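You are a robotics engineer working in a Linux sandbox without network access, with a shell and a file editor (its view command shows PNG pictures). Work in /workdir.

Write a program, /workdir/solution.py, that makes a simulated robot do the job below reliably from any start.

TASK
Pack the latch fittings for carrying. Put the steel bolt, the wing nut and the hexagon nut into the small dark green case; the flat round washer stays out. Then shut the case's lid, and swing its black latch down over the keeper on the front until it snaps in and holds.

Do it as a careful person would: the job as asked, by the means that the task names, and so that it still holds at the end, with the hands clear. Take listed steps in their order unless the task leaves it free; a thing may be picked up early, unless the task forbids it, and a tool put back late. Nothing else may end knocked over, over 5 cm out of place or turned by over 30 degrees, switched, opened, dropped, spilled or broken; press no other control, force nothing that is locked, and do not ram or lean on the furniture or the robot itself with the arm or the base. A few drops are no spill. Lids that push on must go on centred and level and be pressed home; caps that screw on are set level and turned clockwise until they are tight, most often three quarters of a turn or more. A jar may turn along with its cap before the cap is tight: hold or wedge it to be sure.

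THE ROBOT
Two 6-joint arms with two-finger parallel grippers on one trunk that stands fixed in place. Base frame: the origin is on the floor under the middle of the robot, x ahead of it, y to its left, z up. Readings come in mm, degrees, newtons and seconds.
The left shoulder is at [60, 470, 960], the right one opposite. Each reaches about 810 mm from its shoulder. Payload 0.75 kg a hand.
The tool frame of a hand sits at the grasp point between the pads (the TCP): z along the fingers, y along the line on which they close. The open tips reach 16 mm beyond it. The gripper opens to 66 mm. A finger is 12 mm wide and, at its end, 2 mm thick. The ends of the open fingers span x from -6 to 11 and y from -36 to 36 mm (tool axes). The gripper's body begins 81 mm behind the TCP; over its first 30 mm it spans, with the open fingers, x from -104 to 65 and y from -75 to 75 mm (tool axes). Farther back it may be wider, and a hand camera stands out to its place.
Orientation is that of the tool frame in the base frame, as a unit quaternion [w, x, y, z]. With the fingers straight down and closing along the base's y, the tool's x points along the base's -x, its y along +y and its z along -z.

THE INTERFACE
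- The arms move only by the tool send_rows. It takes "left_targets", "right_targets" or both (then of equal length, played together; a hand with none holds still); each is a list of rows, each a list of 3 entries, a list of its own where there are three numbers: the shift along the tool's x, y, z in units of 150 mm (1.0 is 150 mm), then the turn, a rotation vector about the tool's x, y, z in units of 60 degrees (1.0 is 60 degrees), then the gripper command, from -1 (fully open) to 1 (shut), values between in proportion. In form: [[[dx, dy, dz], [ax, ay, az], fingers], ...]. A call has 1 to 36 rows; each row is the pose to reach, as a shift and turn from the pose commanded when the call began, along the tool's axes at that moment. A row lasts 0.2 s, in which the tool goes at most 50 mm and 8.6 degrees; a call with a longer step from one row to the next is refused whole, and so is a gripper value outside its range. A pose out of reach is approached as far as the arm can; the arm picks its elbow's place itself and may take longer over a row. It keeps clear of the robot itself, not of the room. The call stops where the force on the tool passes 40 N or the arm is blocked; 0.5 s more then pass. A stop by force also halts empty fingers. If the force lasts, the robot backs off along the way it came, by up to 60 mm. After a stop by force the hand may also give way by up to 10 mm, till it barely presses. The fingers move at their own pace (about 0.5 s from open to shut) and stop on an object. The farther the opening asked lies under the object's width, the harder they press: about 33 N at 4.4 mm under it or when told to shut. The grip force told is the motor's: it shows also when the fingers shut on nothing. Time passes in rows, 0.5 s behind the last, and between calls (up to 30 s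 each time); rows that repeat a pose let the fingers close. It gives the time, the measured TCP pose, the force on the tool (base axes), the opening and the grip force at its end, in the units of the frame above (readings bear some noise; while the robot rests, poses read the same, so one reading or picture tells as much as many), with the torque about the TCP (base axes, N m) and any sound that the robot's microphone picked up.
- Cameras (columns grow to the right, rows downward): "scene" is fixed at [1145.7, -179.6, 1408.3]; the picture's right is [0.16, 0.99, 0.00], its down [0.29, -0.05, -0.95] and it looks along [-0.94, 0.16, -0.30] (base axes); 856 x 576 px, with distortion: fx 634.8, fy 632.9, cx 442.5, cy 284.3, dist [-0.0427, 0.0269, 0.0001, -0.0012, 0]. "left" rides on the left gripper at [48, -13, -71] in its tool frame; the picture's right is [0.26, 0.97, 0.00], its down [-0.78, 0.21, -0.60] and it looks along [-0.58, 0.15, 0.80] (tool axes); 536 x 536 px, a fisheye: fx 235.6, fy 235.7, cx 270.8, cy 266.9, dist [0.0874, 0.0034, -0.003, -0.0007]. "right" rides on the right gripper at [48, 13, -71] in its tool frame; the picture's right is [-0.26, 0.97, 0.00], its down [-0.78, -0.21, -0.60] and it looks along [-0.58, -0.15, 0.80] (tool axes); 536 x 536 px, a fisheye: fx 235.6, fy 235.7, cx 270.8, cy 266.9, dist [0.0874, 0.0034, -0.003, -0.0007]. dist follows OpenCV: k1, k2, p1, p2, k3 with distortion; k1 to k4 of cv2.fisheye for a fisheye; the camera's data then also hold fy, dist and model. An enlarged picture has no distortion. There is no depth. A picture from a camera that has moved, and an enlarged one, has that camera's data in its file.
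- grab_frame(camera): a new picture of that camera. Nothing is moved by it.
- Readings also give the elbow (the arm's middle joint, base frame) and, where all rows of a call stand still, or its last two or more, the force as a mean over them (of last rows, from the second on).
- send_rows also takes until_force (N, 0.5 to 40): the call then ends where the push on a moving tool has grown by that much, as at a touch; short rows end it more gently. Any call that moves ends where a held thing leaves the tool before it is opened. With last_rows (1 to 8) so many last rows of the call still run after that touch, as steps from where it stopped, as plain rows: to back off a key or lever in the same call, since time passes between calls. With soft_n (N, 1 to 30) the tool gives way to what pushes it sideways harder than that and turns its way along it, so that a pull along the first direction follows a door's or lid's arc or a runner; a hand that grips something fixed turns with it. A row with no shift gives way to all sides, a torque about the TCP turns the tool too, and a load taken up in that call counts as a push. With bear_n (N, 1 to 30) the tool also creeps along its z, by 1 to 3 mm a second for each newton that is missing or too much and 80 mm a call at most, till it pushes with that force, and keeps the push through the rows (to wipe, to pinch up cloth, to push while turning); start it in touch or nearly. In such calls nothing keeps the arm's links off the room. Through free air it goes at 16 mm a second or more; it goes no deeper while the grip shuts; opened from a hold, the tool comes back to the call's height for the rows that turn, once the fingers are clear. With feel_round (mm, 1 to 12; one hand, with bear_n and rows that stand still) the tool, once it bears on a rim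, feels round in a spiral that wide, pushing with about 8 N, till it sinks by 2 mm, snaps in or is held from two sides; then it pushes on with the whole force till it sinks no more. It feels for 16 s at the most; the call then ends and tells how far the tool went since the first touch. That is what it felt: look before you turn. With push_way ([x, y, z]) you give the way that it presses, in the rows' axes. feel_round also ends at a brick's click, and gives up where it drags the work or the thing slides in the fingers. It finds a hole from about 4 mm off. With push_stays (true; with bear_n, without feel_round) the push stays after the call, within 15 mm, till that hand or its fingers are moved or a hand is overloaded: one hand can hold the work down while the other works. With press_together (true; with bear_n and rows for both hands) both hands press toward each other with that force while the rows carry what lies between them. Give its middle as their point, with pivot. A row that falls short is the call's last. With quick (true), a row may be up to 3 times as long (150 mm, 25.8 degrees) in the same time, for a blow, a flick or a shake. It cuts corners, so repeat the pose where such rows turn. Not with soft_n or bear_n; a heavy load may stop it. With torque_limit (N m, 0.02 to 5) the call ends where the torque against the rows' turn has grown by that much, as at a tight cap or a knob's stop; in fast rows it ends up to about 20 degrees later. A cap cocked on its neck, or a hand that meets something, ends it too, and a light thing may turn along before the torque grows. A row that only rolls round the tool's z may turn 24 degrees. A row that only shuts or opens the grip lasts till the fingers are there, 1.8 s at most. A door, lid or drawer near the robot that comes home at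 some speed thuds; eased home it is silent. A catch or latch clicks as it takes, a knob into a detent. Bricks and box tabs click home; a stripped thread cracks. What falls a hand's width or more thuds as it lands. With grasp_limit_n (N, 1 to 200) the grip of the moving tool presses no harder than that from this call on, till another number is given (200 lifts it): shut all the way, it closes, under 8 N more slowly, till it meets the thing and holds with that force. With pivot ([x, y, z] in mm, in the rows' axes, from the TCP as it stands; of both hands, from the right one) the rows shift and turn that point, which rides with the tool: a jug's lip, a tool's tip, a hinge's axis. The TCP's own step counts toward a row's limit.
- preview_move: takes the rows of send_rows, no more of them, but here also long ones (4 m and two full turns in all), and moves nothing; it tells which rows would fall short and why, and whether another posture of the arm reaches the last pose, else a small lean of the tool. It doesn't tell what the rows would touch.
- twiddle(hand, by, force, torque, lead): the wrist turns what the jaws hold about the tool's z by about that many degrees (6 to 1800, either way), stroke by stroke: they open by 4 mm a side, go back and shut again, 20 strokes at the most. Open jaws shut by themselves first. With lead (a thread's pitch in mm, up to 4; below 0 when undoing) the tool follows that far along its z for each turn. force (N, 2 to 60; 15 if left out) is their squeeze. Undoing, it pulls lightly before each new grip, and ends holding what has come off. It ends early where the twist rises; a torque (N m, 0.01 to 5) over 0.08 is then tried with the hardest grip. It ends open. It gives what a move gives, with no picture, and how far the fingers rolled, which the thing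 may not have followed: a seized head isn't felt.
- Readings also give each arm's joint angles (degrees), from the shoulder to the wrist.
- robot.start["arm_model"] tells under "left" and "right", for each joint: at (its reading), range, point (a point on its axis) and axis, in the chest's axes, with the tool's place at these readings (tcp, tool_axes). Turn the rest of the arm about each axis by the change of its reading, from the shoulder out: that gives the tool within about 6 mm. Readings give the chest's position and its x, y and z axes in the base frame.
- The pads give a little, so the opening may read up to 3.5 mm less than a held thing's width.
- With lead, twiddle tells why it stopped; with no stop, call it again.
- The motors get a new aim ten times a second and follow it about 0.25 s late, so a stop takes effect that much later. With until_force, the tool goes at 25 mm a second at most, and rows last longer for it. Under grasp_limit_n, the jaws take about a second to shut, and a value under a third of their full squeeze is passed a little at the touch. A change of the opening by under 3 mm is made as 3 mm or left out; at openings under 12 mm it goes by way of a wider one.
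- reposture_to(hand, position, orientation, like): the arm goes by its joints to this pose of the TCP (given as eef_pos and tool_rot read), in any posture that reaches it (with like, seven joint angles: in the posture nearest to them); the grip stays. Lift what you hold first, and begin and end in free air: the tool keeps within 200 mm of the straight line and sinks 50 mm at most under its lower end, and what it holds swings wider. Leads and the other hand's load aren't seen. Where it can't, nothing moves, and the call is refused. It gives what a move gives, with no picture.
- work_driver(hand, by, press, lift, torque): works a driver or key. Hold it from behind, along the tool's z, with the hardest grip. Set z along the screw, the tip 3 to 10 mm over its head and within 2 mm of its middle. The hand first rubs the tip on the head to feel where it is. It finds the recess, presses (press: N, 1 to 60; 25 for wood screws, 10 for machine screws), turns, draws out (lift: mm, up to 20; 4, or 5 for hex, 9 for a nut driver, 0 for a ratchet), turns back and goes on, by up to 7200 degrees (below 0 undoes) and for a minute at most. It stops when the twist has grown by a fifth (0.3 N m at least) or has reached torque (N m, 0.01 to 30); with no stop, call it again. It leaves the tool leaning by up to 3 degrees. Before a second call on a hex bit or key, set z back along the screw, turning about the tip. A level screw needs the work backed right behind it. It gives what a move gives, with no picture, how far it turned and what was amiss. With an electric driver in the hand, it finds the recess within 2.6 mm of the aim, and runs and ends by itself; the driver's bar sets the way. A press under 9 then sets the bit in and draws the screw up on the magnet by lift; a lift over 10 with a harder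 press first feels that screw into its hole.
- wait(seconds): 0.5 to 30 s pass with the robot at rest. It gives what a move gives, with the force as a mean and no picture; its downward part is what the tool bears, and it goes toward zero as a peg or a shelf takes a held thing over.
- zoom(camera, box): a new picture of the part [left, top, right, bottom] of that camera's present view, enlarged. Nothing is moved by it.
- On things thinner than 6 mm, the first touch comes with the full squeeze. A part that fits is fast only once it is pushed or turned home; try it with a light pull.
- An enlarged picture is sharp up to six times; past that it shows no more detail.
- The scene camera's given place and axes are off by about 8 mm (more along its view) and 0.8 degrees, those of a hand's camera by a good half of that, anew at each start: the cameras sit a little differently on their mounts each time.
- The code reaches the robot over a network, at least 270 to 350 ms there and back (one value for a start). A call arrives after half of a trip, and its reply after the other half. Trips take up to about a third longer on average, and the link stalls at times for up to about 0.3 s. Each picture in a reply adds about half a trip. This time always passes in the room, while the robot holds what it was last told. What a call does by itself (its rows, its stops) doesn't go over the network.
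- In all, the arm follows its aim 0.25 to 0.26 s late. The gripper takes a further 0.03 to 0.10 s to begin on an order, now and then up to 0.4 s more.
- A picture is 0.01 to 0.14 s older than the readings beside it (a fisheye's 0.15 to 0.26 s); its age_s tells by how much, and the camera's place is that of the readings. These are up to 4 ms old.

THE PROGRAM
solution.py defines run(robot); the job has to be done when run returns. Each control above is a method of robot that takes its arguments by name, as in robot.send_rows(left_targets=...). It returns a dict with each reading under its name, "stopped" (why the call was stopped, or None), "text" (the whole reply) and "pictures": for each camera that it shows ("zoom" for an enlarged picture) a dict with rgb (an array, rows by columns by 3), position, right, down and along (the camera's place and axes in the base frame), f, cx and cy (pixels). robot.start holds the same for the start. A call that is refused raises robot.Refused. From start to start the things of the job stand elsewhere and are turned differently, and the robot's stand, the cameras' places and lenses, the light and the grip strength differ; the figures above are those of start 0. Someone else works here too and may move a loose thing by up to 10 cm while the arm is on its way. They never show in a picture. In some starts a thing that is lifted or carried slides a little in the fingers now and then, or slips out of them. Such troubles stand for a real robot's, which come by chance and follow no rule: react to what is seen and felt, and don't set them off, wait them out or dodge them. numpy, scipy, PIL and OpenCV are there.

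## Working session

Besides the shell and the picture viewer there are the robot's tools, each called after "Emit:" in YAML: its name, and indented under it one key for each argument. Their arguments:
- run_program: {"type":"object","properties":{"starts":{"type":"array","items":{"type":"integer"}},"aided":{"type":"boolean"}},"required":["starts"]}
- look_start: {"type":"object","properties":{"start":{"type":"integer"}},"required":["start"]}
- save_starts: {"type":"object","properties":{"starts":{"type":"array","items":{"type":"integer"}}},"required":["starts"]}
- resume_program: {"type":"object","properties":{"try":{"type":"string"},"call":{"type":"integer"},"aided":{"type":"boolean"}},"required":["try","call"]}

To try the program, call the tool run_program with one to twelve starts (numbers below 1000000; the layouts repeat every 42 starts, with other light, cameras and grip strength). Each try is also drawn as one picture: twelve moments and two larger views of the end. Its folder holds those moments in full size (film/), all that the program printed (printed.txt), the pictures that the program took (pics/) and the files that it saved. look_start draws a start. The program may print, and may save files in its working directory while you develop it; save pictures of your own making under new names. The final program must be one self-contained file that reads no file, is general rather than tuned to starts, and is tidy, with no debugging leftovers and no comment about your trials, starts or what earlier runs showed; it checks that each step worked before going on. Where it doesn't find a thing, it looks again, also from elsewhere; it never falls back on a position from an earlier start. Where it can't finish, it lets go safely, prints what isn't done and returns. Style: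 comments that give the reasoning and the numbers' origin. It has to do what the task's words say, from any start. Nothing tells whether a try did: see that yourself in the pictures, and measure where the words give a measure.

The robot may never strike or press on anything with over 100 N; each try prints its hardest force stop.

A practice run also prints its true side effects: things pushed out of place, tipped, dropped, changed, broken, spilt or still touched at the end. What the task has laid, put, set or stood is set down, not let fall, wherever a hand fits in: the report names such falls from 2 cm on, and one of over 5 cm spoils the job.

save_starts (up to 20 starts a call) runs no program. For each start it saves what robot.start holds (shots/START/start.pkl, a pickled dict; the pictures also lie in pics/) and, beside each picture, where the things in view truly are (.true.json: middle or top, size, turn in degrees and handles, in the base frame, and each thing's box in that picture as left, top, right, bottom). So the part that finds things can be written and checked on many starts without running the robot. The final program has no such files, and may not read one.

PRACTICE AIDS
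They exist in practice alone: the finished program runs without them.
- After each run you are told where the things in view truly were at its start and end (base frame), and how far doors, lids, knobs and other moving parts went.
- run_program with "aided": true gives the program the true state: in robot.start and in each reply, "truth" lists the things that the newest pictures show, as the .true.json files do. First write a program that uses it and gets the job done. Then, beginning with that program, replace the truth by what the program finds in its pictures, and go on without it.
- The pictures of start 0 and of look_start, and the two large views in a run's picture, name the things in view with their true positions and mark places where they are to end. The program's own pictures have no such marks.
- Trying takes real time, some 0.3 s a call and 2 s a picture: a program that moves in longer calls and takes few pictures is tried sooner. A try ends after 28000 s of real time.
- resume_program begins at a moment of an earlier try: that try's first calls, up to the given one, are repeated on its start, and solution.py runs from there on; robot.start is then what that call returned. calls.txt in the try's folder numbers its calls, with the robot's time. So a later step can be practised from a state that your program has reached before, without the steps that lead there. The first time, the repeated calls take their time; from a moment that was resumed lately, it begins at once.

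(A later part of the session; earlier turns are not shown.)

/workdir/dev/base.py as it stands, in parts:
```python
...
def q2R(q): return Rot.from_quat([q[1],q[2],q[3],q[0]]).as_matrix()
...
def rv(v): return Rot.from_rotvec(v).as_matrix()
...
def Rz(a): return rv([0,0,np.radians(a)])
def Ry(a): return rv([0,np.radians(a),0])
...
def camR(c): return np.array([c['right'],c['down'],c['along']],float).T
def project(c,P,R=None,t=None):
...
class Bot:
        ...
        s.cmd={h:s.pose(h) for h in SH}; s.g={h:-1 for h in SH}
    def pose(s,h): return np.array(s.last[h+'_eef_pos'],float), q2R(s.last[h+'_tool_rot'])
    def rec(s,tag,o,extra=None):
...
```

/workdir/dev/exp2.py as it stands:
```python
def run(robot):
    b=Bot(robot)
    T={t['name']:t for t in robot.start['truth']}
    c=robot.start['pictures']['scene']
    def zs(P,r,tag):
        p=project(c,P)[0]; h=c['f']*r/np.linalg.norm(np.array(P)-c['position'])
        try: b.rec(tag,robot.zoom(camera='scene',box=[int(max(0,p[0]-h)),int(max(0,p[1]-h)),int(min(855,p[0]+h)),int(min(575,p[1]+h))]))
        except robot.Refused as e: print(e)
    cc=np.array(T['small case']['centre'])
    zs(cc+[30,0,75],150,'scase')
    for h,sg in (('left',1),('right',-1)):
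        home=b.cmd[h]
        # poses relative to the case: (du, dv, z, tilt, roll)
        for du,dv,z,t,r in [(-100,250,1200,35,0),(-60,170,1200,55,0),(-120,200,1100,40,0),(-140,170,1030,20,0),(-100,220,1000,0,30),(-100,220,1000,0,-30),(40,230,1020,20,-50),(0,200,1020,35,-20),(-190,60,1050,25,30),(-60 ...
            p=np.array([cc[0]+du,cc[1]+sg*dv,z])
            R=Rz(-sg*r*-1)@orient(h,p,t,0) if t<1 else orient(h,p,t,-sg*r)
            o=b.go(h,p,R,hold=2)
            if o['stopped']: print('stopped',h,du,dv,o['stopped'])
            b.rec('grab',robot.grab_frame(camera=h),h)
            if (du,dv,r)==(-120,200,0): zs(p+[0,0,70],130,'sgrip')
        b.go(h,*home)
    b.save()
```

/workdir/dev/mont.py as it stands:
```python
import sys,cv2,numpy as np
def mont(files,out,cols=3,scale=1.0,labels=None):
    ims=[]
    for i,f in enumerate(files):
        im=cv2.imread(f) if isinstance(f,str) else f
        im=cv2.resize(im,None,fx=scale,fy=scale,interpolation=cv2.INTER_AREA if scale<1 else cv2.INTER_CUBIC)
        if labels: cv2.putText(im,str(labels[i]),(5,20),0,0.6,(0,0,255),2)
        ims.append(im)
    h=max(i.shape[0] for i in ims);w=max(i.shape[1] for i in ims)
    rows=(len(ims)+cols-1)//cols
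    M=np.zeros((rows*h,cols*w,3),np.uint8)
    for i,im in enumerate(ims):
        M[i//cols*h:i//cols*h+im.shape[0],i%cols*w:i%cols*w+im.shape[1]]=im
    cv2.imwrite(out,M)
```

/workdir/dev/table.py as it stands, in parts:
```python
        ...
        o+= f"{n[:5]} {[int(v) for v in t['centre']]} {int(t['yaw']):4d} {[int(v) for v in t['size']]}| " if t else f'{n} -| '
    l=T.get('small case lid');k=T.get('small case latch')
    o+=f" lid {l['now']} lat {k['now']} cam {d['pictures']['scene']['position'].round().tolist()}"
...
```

View /workdir/dev/m0.png

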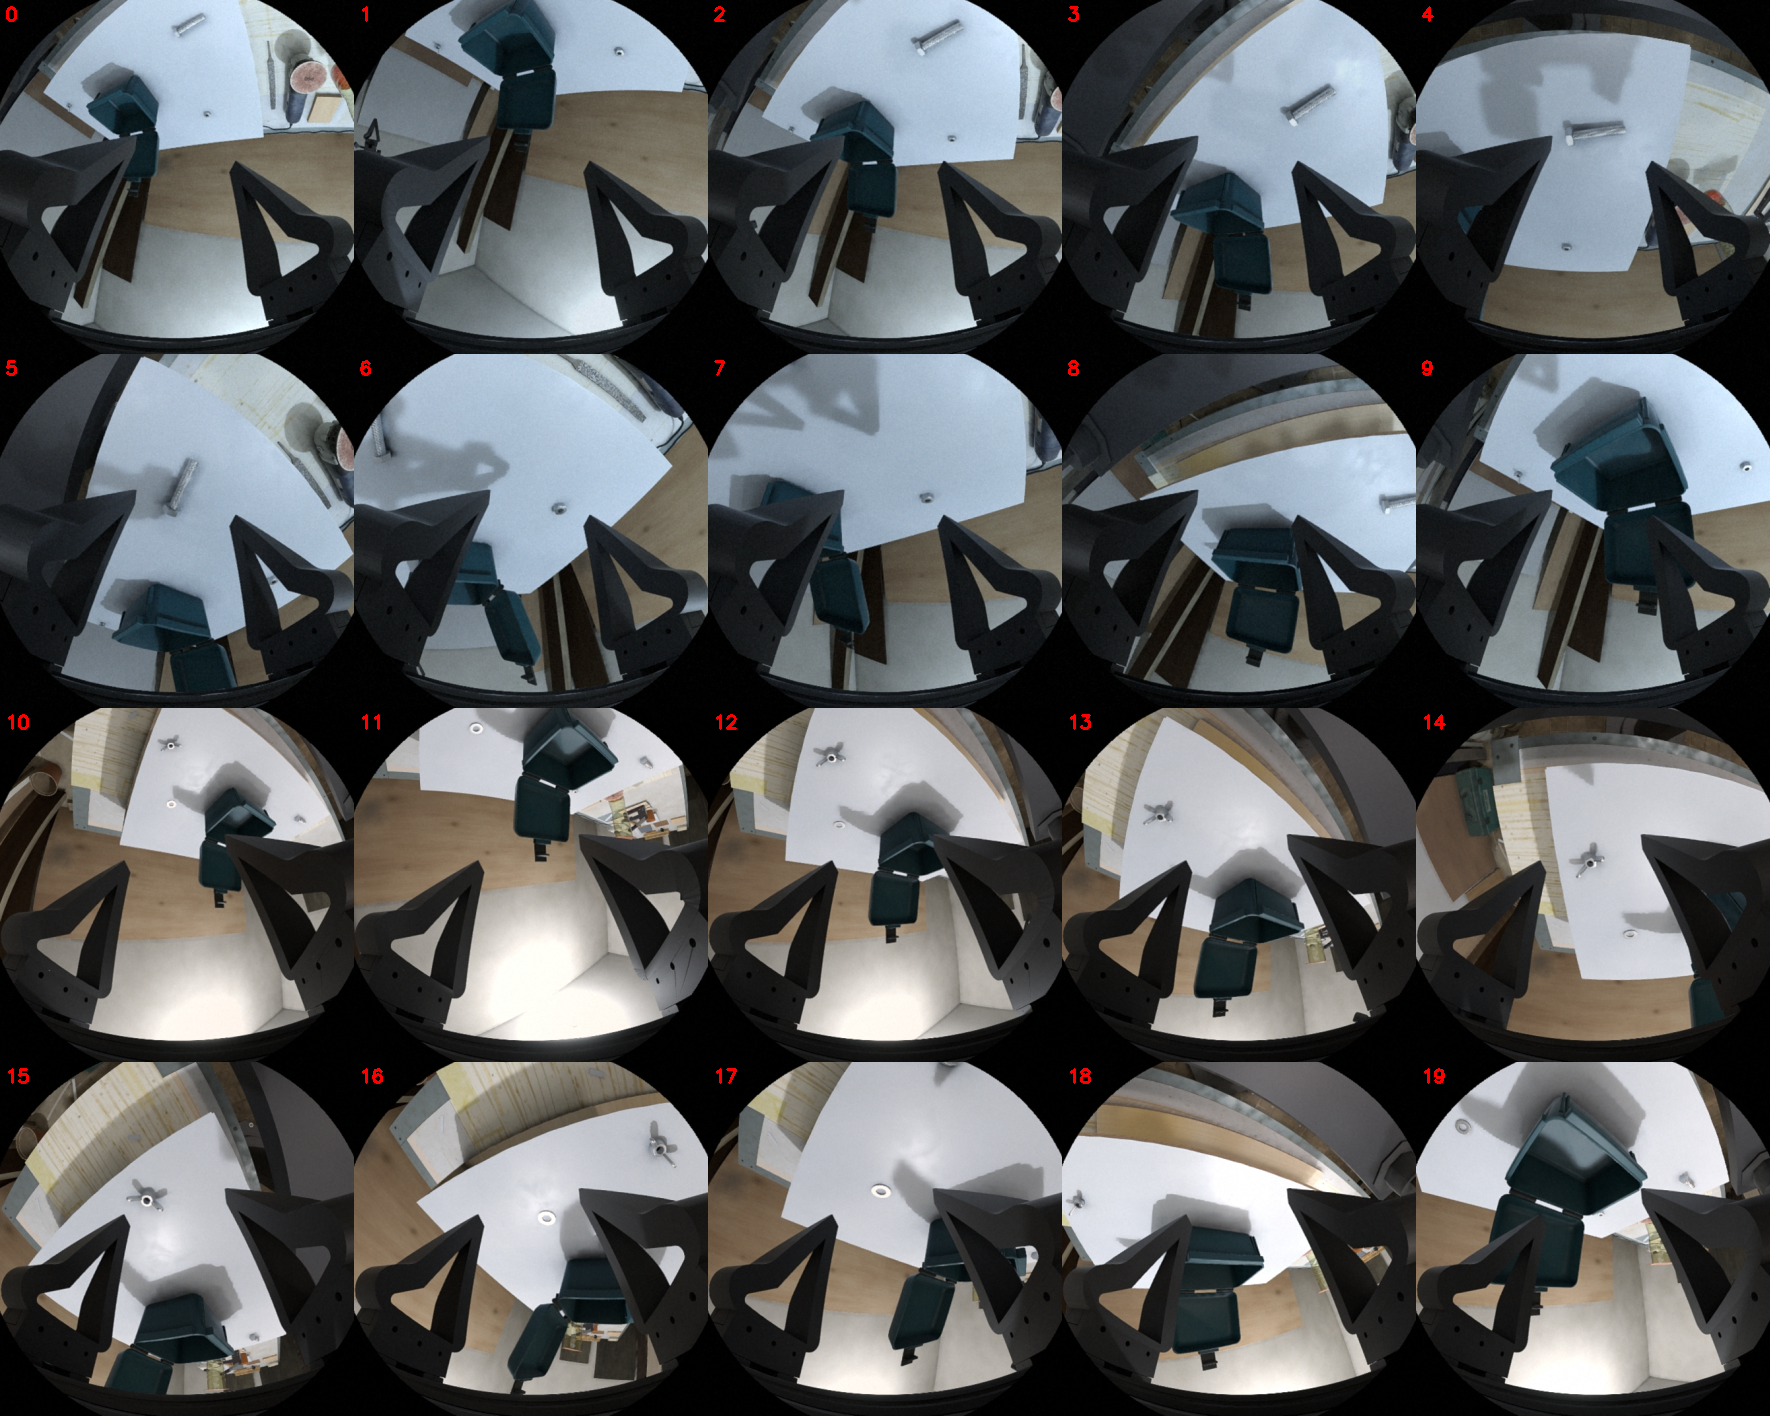

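View /workdir/dev/m1.png

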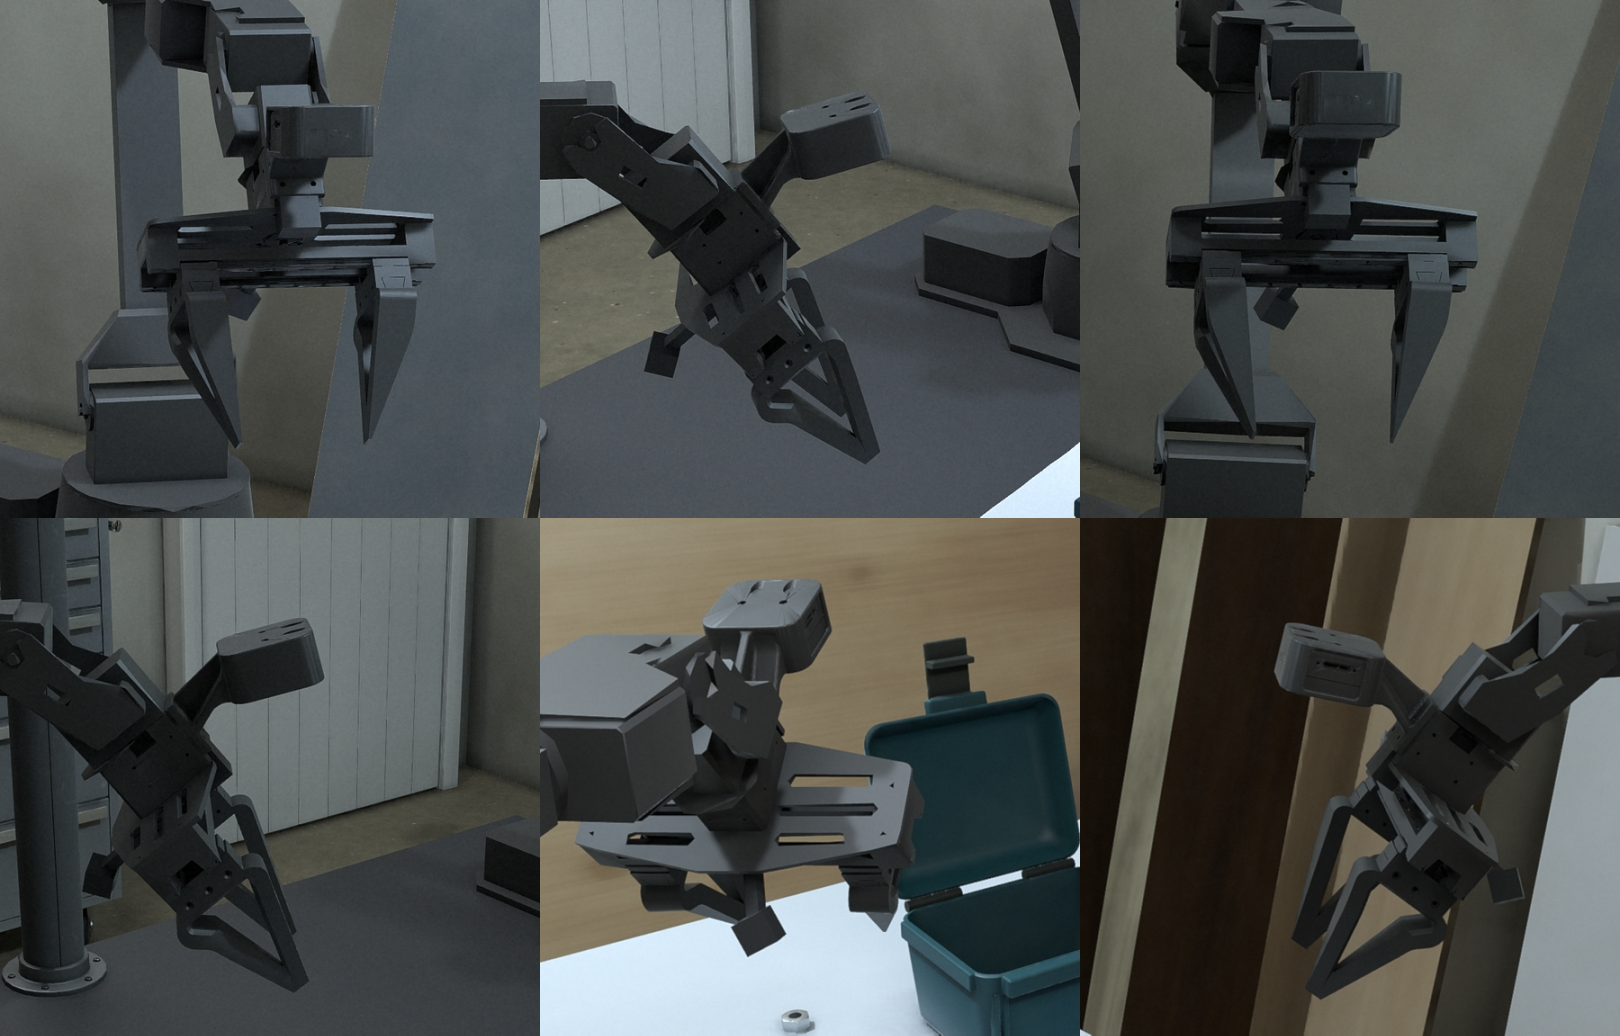

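```bash
cd /workdir/dev; cat > grid.py <<'E'
from base import *
from mont import *
def grid(o,h,plane,val,sc=1.6):
    c=o[1]['pictures']['zoom']; im=c['rgb'][:,:,::-1].copy(); im=np.clip(im*1.9,0,255).astype(np.uint8)
    im=cv2.resize(im,None,fx=sc,fy=sc,interpolation=cv2.INTER_CUBIC)
    p=np.array(o[0][h+'_eef_pos']);R=q2R(o[0][h+'_tool_rot'])
    def P(a,z):
        X=[a,val,z] if plane=='xz' else [val,a,z]
        return tuple(int(v) for v in (project(c,p+R@np.array(X))[0]+.5)*sc)
    for a in range(-120,101,20):
        cv2.line(im,P(a,-220),P(a,20),(0,255,255) if a else (0,0,255),1,cv2.LINE_AA); cv2.putText(im,str(a),P(a,32),0,.45,(0,255,0),1)
    for z in range(-220,21,20):
        cv2.line(im,P(-120,z),P(100,z),(0,255,255) if z else (0,0,255),1,cv2.LINE_AA); cv2.putText(im,str(z),P(105,z),0,.45,(0,255,0),1)
    return im[:,200:1150]
out=[]
for s,k,h,pl,v in [(4,1,'right','xz',-33),(23,0,'left','yz',0)]:
    L=pickle.load(open(f'../runs/008_start{s}/log.pkl','rb'))
    I=[i for i,l in enumerate(L) if l[0]=='sgrip'][k]
    out.append(grid((L[I-2][2],L[I][2]),h,pl,v))
mont(out,'m0.png',2,1)
E
python3 grid.py
```

```text
(no output)
```

View /workdir/dev/m0.png

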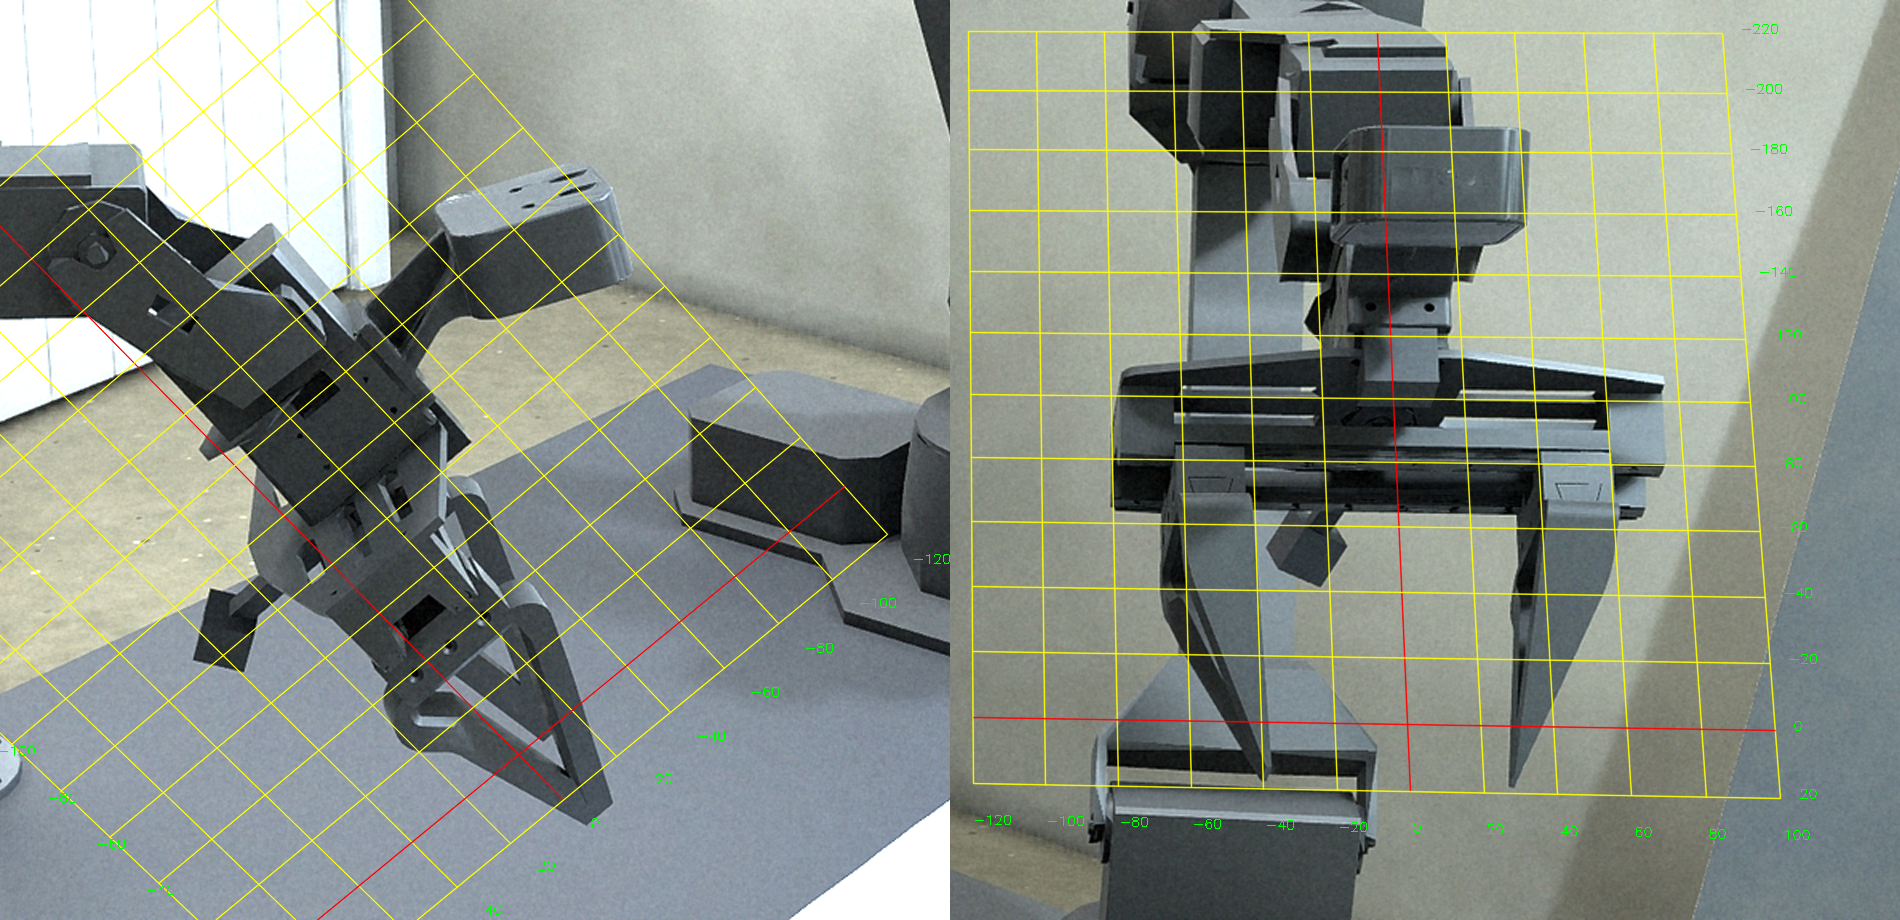

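```bash
cd /workdir/dev; cat > geo.py <<'E'
from base import *
from scipy.spatial import ConvexHull
from scipy.optimize import least_squares
import json,glob
class Solid:
    def __init__(s,pts):
        pts=np.asarray(pts,float); h=ConvexHull(pts)
        s.planes=h.equations; s.uplanes=np.unique(h.equations.round(4),axis=0)
        E=[]
        for i,(sx,nb) in enumerate(zip(h.simplices,h.neighbors)):
            for k in range(3):
                j=nb[k]
                if j>i and h.equations[i,:3]@h.equations[j,:3]<0.99999: E.append((sx[k-1],sx[k-2],i,j))
        E=np.array(E); s.a,s.b=pts[E[:,0]],pts[E[:,1]]; s.f=E[:,2:]
    def rim(s,eye,step):
        front=s.planes[:,:3]@eye+s.planes[:,3]>0
        k=front[s.f[:,0]]!=front[s.f[:,1]]
        a,b,f=s.a[k],s.b[k],s.f[k]
        L=np.linalg.norm(b-a,axis=1); cum=np.r_[0,np.cumsum(L)]
        at=np.arange(step/2,cum[-1],step); i=np.searchsorted(cum,at)-1
        T=((b-a)/L[:,None])[i]; X=a[i]+T*(at-cum[i])[:,None]
        N=np.cross(T,X-eye); N/=np.linalg.norm(N,axis=1)[:,None]+1e-12
        N*=np.sign(np.sum(N*(s.planes[f[i,0],:3]+s.planes[f[i,1],:3]),1))[:,None]
        return X,T,N
    def span(s,eye,X):
        num=-(s.uplanes[:,:3]@eye+s.uplanes[:,3]); den=(X-eye)@s.uplanes[:,:3].T
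        t=num/np.where(np.abs(den)<1e-9,1e-9,den)
        lo=np.where(den<0,t,0).max(1); hi=np.where(den>=0,t,np.inf).min(1)
        return lo,hi
    def hit(s,eye,X):
        lo,hi=s.span(eye,X); return lo<hi
def outline(solids,eye,step,margin=0.6):
    out=[]
    for i,s in enumerate(solids):
        X,T,N=s.rim(eye,step); k=np.ones(len(X),bool)
        for j,o in enumerate(solids):
            if j!=i: k&=~o.hit(eye,X+margin*N)
        out.append((X[k],T[k],N[k],np.full(k.sum(),i)))
    return [np.concatenate(v) for v in zip(*out)]
def rrect(x0,x1,hy,r,z,n=5):
    P=[]
    for cx,cy,a0 in ((x1-r,hy-r,0),(x0+r,hy-r,90),(x0+r,r-hy,180),(x1-r,r-hy,270)):
        for a in np.radians(a0+np.linspace(0,90,n)): P.append((cx+r*np.cos(a),cy+r*np.sin(a),z))
    return P
def box(x0,x1,y0,y1,z0,z1): return [(x,y,z) for x in (x0,x1) for y in (y0,y1) for z in (z0,z1)]
def loadpic(f):
    c=json.load(open(f[:-4]+'.json')); c['rgb']=cv2.imread(f)[:,:,::-1].copy(); return c
def truth(s):
    T={}
    for t in json.load(open(f'/workdir/shots/{s%42}/pics/000_scene.true.json'))['things']: T[t['name']]=t
    return T
def case_pose(T):
    c=np.array(T['small case']['centre'][:2]); d=np.array(T['small case latch']['handles'][0][:2])-c
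    e=np.array(T['small case lid']['axis'])
    yaw=np.mean([T['small case']['yaw']+90,np.degrees(np.arctan2(d[1],d[0])),np.degrees(np.arctan2(-e[0],e[1]))])
    return np.r_[c,921.],Rz(yaw)
E
cat > fitcase.py <<'E'
from geo import *
from mont import *
P0=dict(f=-58,b=62,w=71,tf=4,tw=4,r=12,z0=2,rb=6,lw=60,lz=62,lf=-65,sw=75,s0=-47,s1=50,sz=63,Lf=-58,Lb=62,Lw=71,Lr=12,Lt=3,Lh=112,Lrt=10,Lz=76,zt=75,rz=8,ru=-61,rv=62,bw=22,bf=-66,b0=78,b1=96)
def model(p,lid=105):
    g=type('o',(),p)
    body=rrect(g.f,g.b,g.w,g.r,g.zt)
    for a in (0,30,60,90):
        i=g.rb*(1-np.cos(np.radians(a))); body+=rrect(g.f+g.tf+i,g.b-g.tf-i,g.w-g.tw-i,max(g.r-i,1),g.z0+g.rb*(1-np.sin(np.radians(a))))
    L=rrect(g.Lf,g.Lb,g.Lw,g.Lr,g.Lz)
    for a in (0,30,60,90):
        i=g.Lrt*(1-np.cos(np.radians(a))); L+=rrect(g.Lf+g.Lt+i,g.Lb-g.Lt-i,g.Lw-g.Lt-i,max(g.Lr-i,1),g.Lh-g.Lrt*(1-np.sin(np.radians(a))))
    H=np.array([69,0,76.]); op=lambda X:(np.array(X)-H)@Ry(lid).T+H
    return [Solid(body),Solid(op(L)),Solid(box(g.lf,-50,-g.lw,g.lw,g.lz,g.zt)),Solid(box(g.s0,g.s1,-g.sw,g.sw,g.sz,g.zt)),Solid(box(g.ru,-50,-g.rv,g.rv,g.rz,g.lz)),Solid(op(box(g.bf,-50,-g.bw,g.bw,g.b0,g.b1)))]
def teal(rgb):
    I=cv2.GaussianBlur(rgb.astype(np.float32),(0,0),1.0)+3
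    return np.clip((np.minimum(I[...,1],I[...,2]*1.15)/I[...,0]-1.15)/0.3,0,1)
V=[]
for s in (26,38,13): V.append((s,loadpic(f'../runs/006_start{s}/pics/'+sorted(x.split('/')[-1] for x in glob.glob(f'../runs/006_start{s}/pics/*zoom.png'))[0])))
for s in (4,23,17):
    L=pickle.load(open(f'../runs/008_start{s}/log.pkl','rb')); V.append((s,L[1][2]['pictures']['zoom']))
def campose(v,d):
    s,c=v; o,R=case_pose(truth(s)); Rc=R.T@camR(c); t=R.T@(np.array(c['position'])-o)
    Q=rv(d[3:]/300); return Q@Rc,Q@t+d[:3]
def samp(I,U): return cv2.remap(I,U[...,0].astype(np.float32),U[...,1].astype(np.float32),cv2.INTER_LINEAR,borderMode=cv2.BORDER_REPLICATE)
D=np.zeros((len(V),6)); p=dict(P0); keys=[k for k in p if k not in('zt','lf','sw')]
Ms=[teal(c['rgb']) for s,c in V]
for i,v in enumerate(V):
    R,t=campose(v,D[i]); X,T,N,_=outline(model(p),t,4); a=project(v[1],X,R,t); b=project(v[1],X+3*N,R,t); a=project(v[1],X-3*N,R,t)
    best=max(((samp(Ms[i],(a+[dx,dy])[None])-samp(Ms[i],(b+[dx,dy])[None])).sum(),dx,dy) for dx in range(-70,71,3) for dy in range(-70,71,3))
    D[i,:3]=-(R[:,0]*best[1]+R[:,1]*best[2])*np.linalg.norm(t)/v[1]['f']
for it,Lp in enumerate([14,10,8,6,5,4,4,3,3,3]):
    S=model(p); Sd=[model({**p,k:p[k]+.3}) for k in keys] if it>1 else []
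    rowsA=[];rowsb=[]
    for i,v in enumerate(V):
        c=v[1]; R,t=campose(v,D[i]); X,T,N,idx=outline(S,t,2)
        u=project(c,X,R,t); tt=project(c,X+T,R,t)-u; tt/=np.linalg.norm(tt,axis=1)[:,None]; n=np.c_[tt[:,1],-tt[:,0]]
        sc=np.sum((project(c,X+N,R,t)-u)*n,1); n*=np.sign(sc)[:,None]; sc=abs(sc)
        k=np.arange(-Lp-3,Lp+3.1,.5); U=u[:,None]+k[None,:,None]*n[:,None]
        m=samp(Ms[i],U); I=samp(np.sqrt(c['rgb'].astype(np.float32)),U)
        gm=(m[:,:-12]-m[:,12:]); gi=np.linalg.norm(I[:,5:-7]-I[:,7:-5],axis=2)
        w=np.clip(gm,0,1)*gi; j=w.argmax(1); off=k[6:-6][j]; ok=(w.max(1)>.3)&(u>3).all(1)&(u[:,1]<570)
        J=np.zeros((len(X),6*len(V)+len(keys)))
        for a in range(6):
            d=D[i].copy(); d[a]+=.1; J[:,6*i+a]=np.sum((project(c,X,*campose(v,d))-u)*n,1)/.1
        for a,S2 in enumerate(Sd):
            for q in range(len(S)):
                kk=idx==q
                if kk.any():
                    A=np.r_[S[q].a,S[q].b];B=np.r_[S2[q].a,S2[q].b]
                    J[kk,6*len(V)+a]=((N[kk]@B.T).max(1)-(N[kk]@A.T).max(1))/.3*sc[kk]
        wt=ok/(1+(off/(Lp/2.5))**2)**.5
        rowsA.append(J*wt[:,None]); rowsb.append(off*wt)
    A=np.vstack(rowsA); b=np.concatenate(rowsb)
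    x=np.r_[D.ravel(),[p[k]-P0[k] for k in keys]]; W=np.r_[np.tile([.15,.15,.15,.5,.5,.5],len(V)),np.full(len(keys),.6)]
    W[:6*len(V)]*=3
    dx=np.linalg.lstsq(np.vstack([A,np.diag(W)]),np.r_[b,-W*x],rcond=None)[0]
    D+=dx[:6*len(V)].reshape(-1,6)
    for k,d in zip(keys,dx[6*len(V):]): p[k]+=d
print({k:round(float(v),1) for k,v in p.items()}, np.std(b)); print(D.round(1))
out=[]
for i,v in enumerate(V):
    c=v[1]; R,t=campose(v,D[i]); X=outline(model(p),t,2)[0]; im=(255*(c['rgb'][:,:,::-1]/255.)**.6).astype(np.uint8).copy()
    for u in project(c,X,R,t): cv2.circle(im,(int(round(u[0])),int(round(u[1]))),0,(0,0,255),-1)
    out.append(im[:,150:750])
mont(out,'m0.png',3,1); pickle.dump((p,D),open('casefit.pkl','wb'))
E
python3 fitcase.py
```

```text
{'f': -56.1, 'b': 63.0, 'w': 75.8, 'tf': 4.8, 'tw': 5.8, 'r': 16.8, 'z0': 0.0, 'rb': 7.5, 'lw': 62.5, 'lz': 63.4, 'lf': -65.0, 'sw': 75.0, 's0': -47.1, 's1': 52.9, 'sz': 59.0, 'Lf': -54.1, 'Lb': 65.4, 'Lw': 74.8, 'Lr': 13.6, 'Lt': 10.2, 'Lh': 111.7, 'Lrt': 14.6, 'Lz': 74.6, 'zt': 75.0, 'rz': 12.3, 'ru': -56.2, 'rv': 66.8, 'bw': 21.4, 'bf': -63.1, 'b0': 80.1, 'b1': 88.7} 0.5178264119959255
[[ -5.9  15.6  -6.6   2.1   0.5  -0.5]
 [  3.5  10.8  -9.1   0.3  -1.3   0.6]
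 [  1.3  -4.   -4.7  -2.7   2.6  -1. ]
 [-16.2  -4.3   1.1  -0.1   1.2   3.4]
 [ -8.4   2.8   4.7   1.5   0.8   2. ]
 [ -1.6  -9.2  -0.3  -3.   -0.6   1.3]]
```

View /workdir/dev/m0.png

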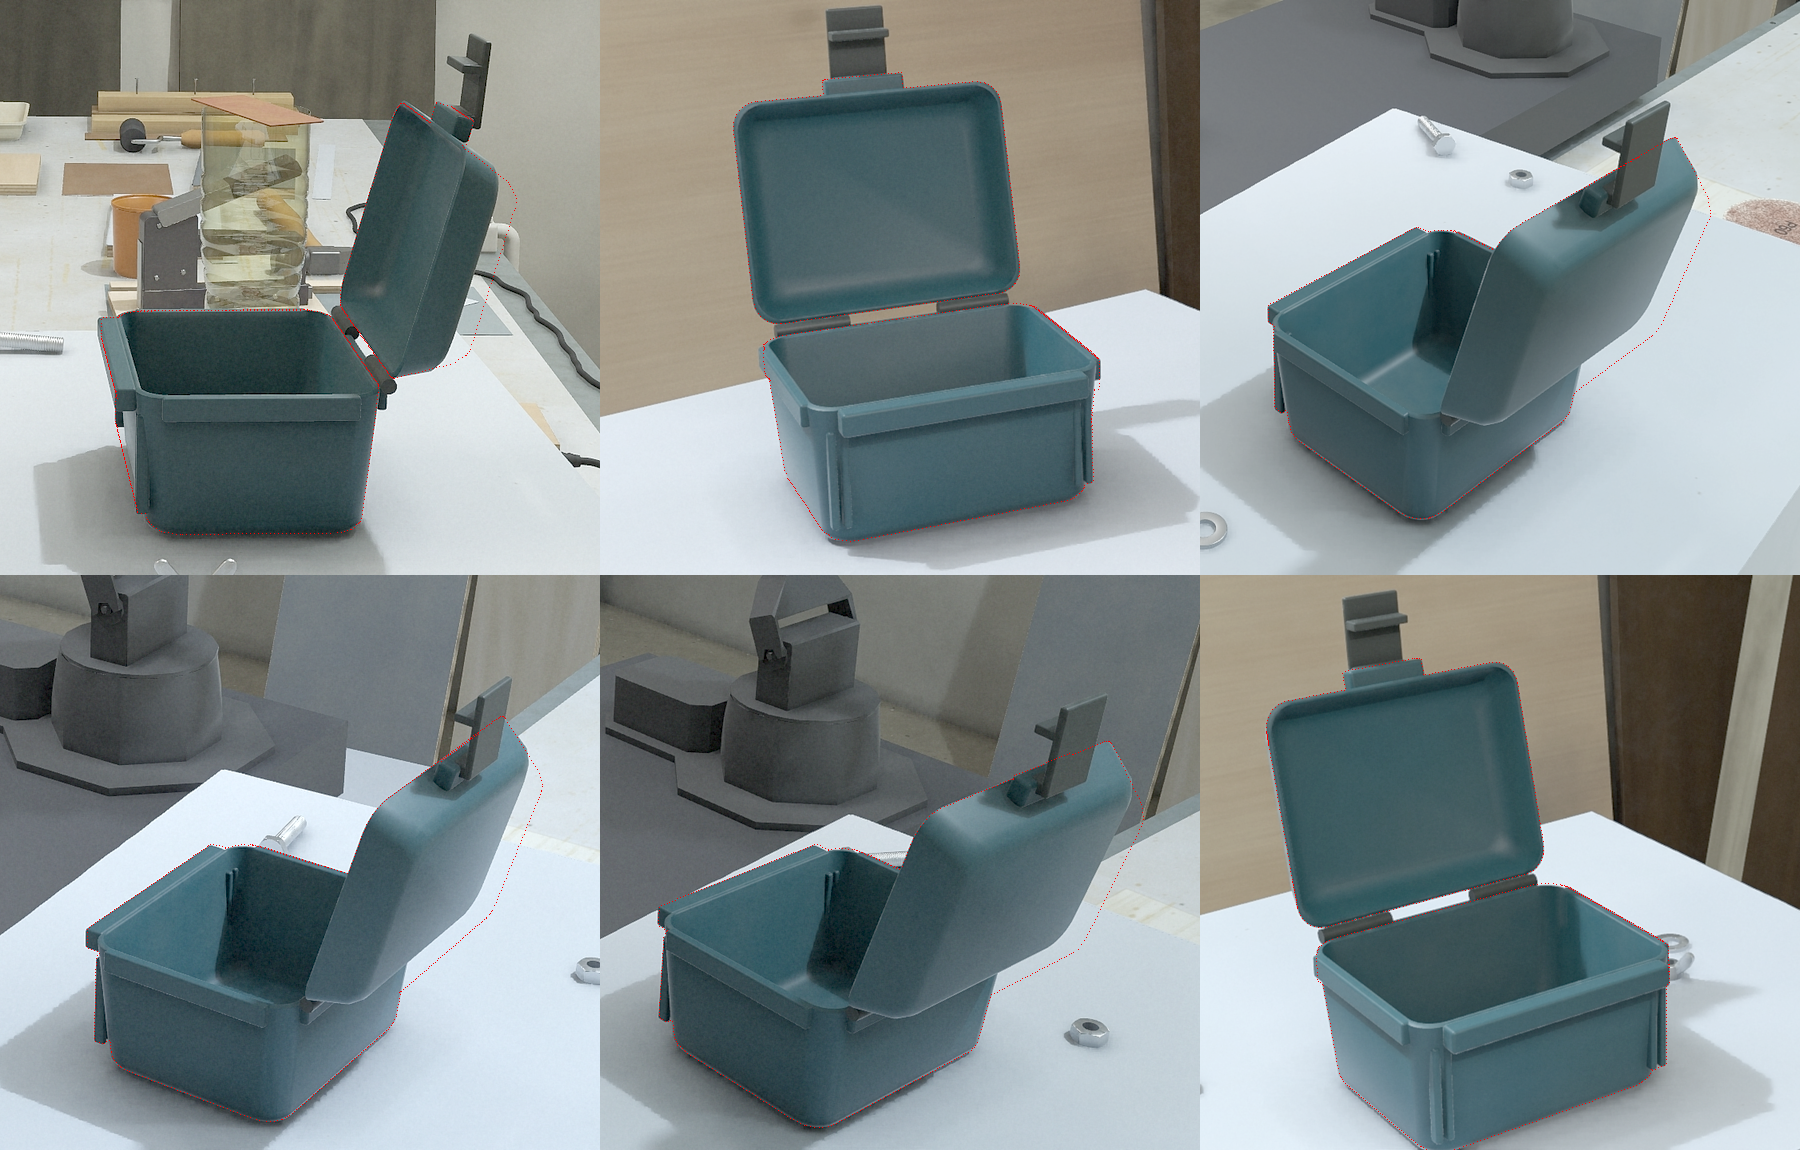

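```bash
cd /workdir/dev; sed -i 's/^P0=.*/P0=dict(f=-55,b=65,w=75,tf=4.5,tw=5,r=14,z0=0,rb=7,lw=63,lz=63,lf=-65,sw=77.5,s0=-44,s1=54,sz=63,Lf=-55,Lb=65,Lw=75,Lr=14,Lt=3,Lh=101,Lrt=10,Lz=76,zt=75,rz=9,ru=-58,rv=65,bw=22,bf=-64,b0=80,b1=92)/; s/if k not in(.zt.,.lf.,.sw.)/if k not in("zt","lf","w","b")/' fitcase.py; python3 fitcase.py
```

```text
{'f': -56.2, 'b': 65.0, 'w': 75.0, 'tf': 5.9, 'tw': 4.9, 'r': 16.0, 'z0': 0.1, 'rb': 7.4, 'lw': 62.8, 'lz': 64.4, 'lf': -65.0, 'sw': 77.6, 's0': -43.6, 's1': 52.4, 'sz': 63.4, 'Lf': -55.8, 'Lb': 64.6, 'Lw': 75.4, 'Lr': 13.7, 'Lt': 6.7, 'Lh': 100.9, 'Lrt': 12.0, 'Lz': 75.7, 'zt': 75.0, 'rz': 12.7, 'ru': -55.1, 'rv': 67.7, 'bw': 21.5, 'bf': -64.6, 'b0': 81.1, 'b1': 89.5} 0.4997236848066588
[[ -5.9   9.   -4.5   0.6   0.2  -0.3]
 [ -2.6  12.3  -6.   -0.6   0.1   0.4]
 [  4.3  -6.5  -1.9  -3.1   2.6  -1.1]
 [-12.7  -8.9   4.7   0.6   1.    3.1]
 [ -4.7  -0.6   7.7   1.8   0.7   1.8]
 [ -6.   -6.6   3.2  -3.3   0.5   1.2]]
```

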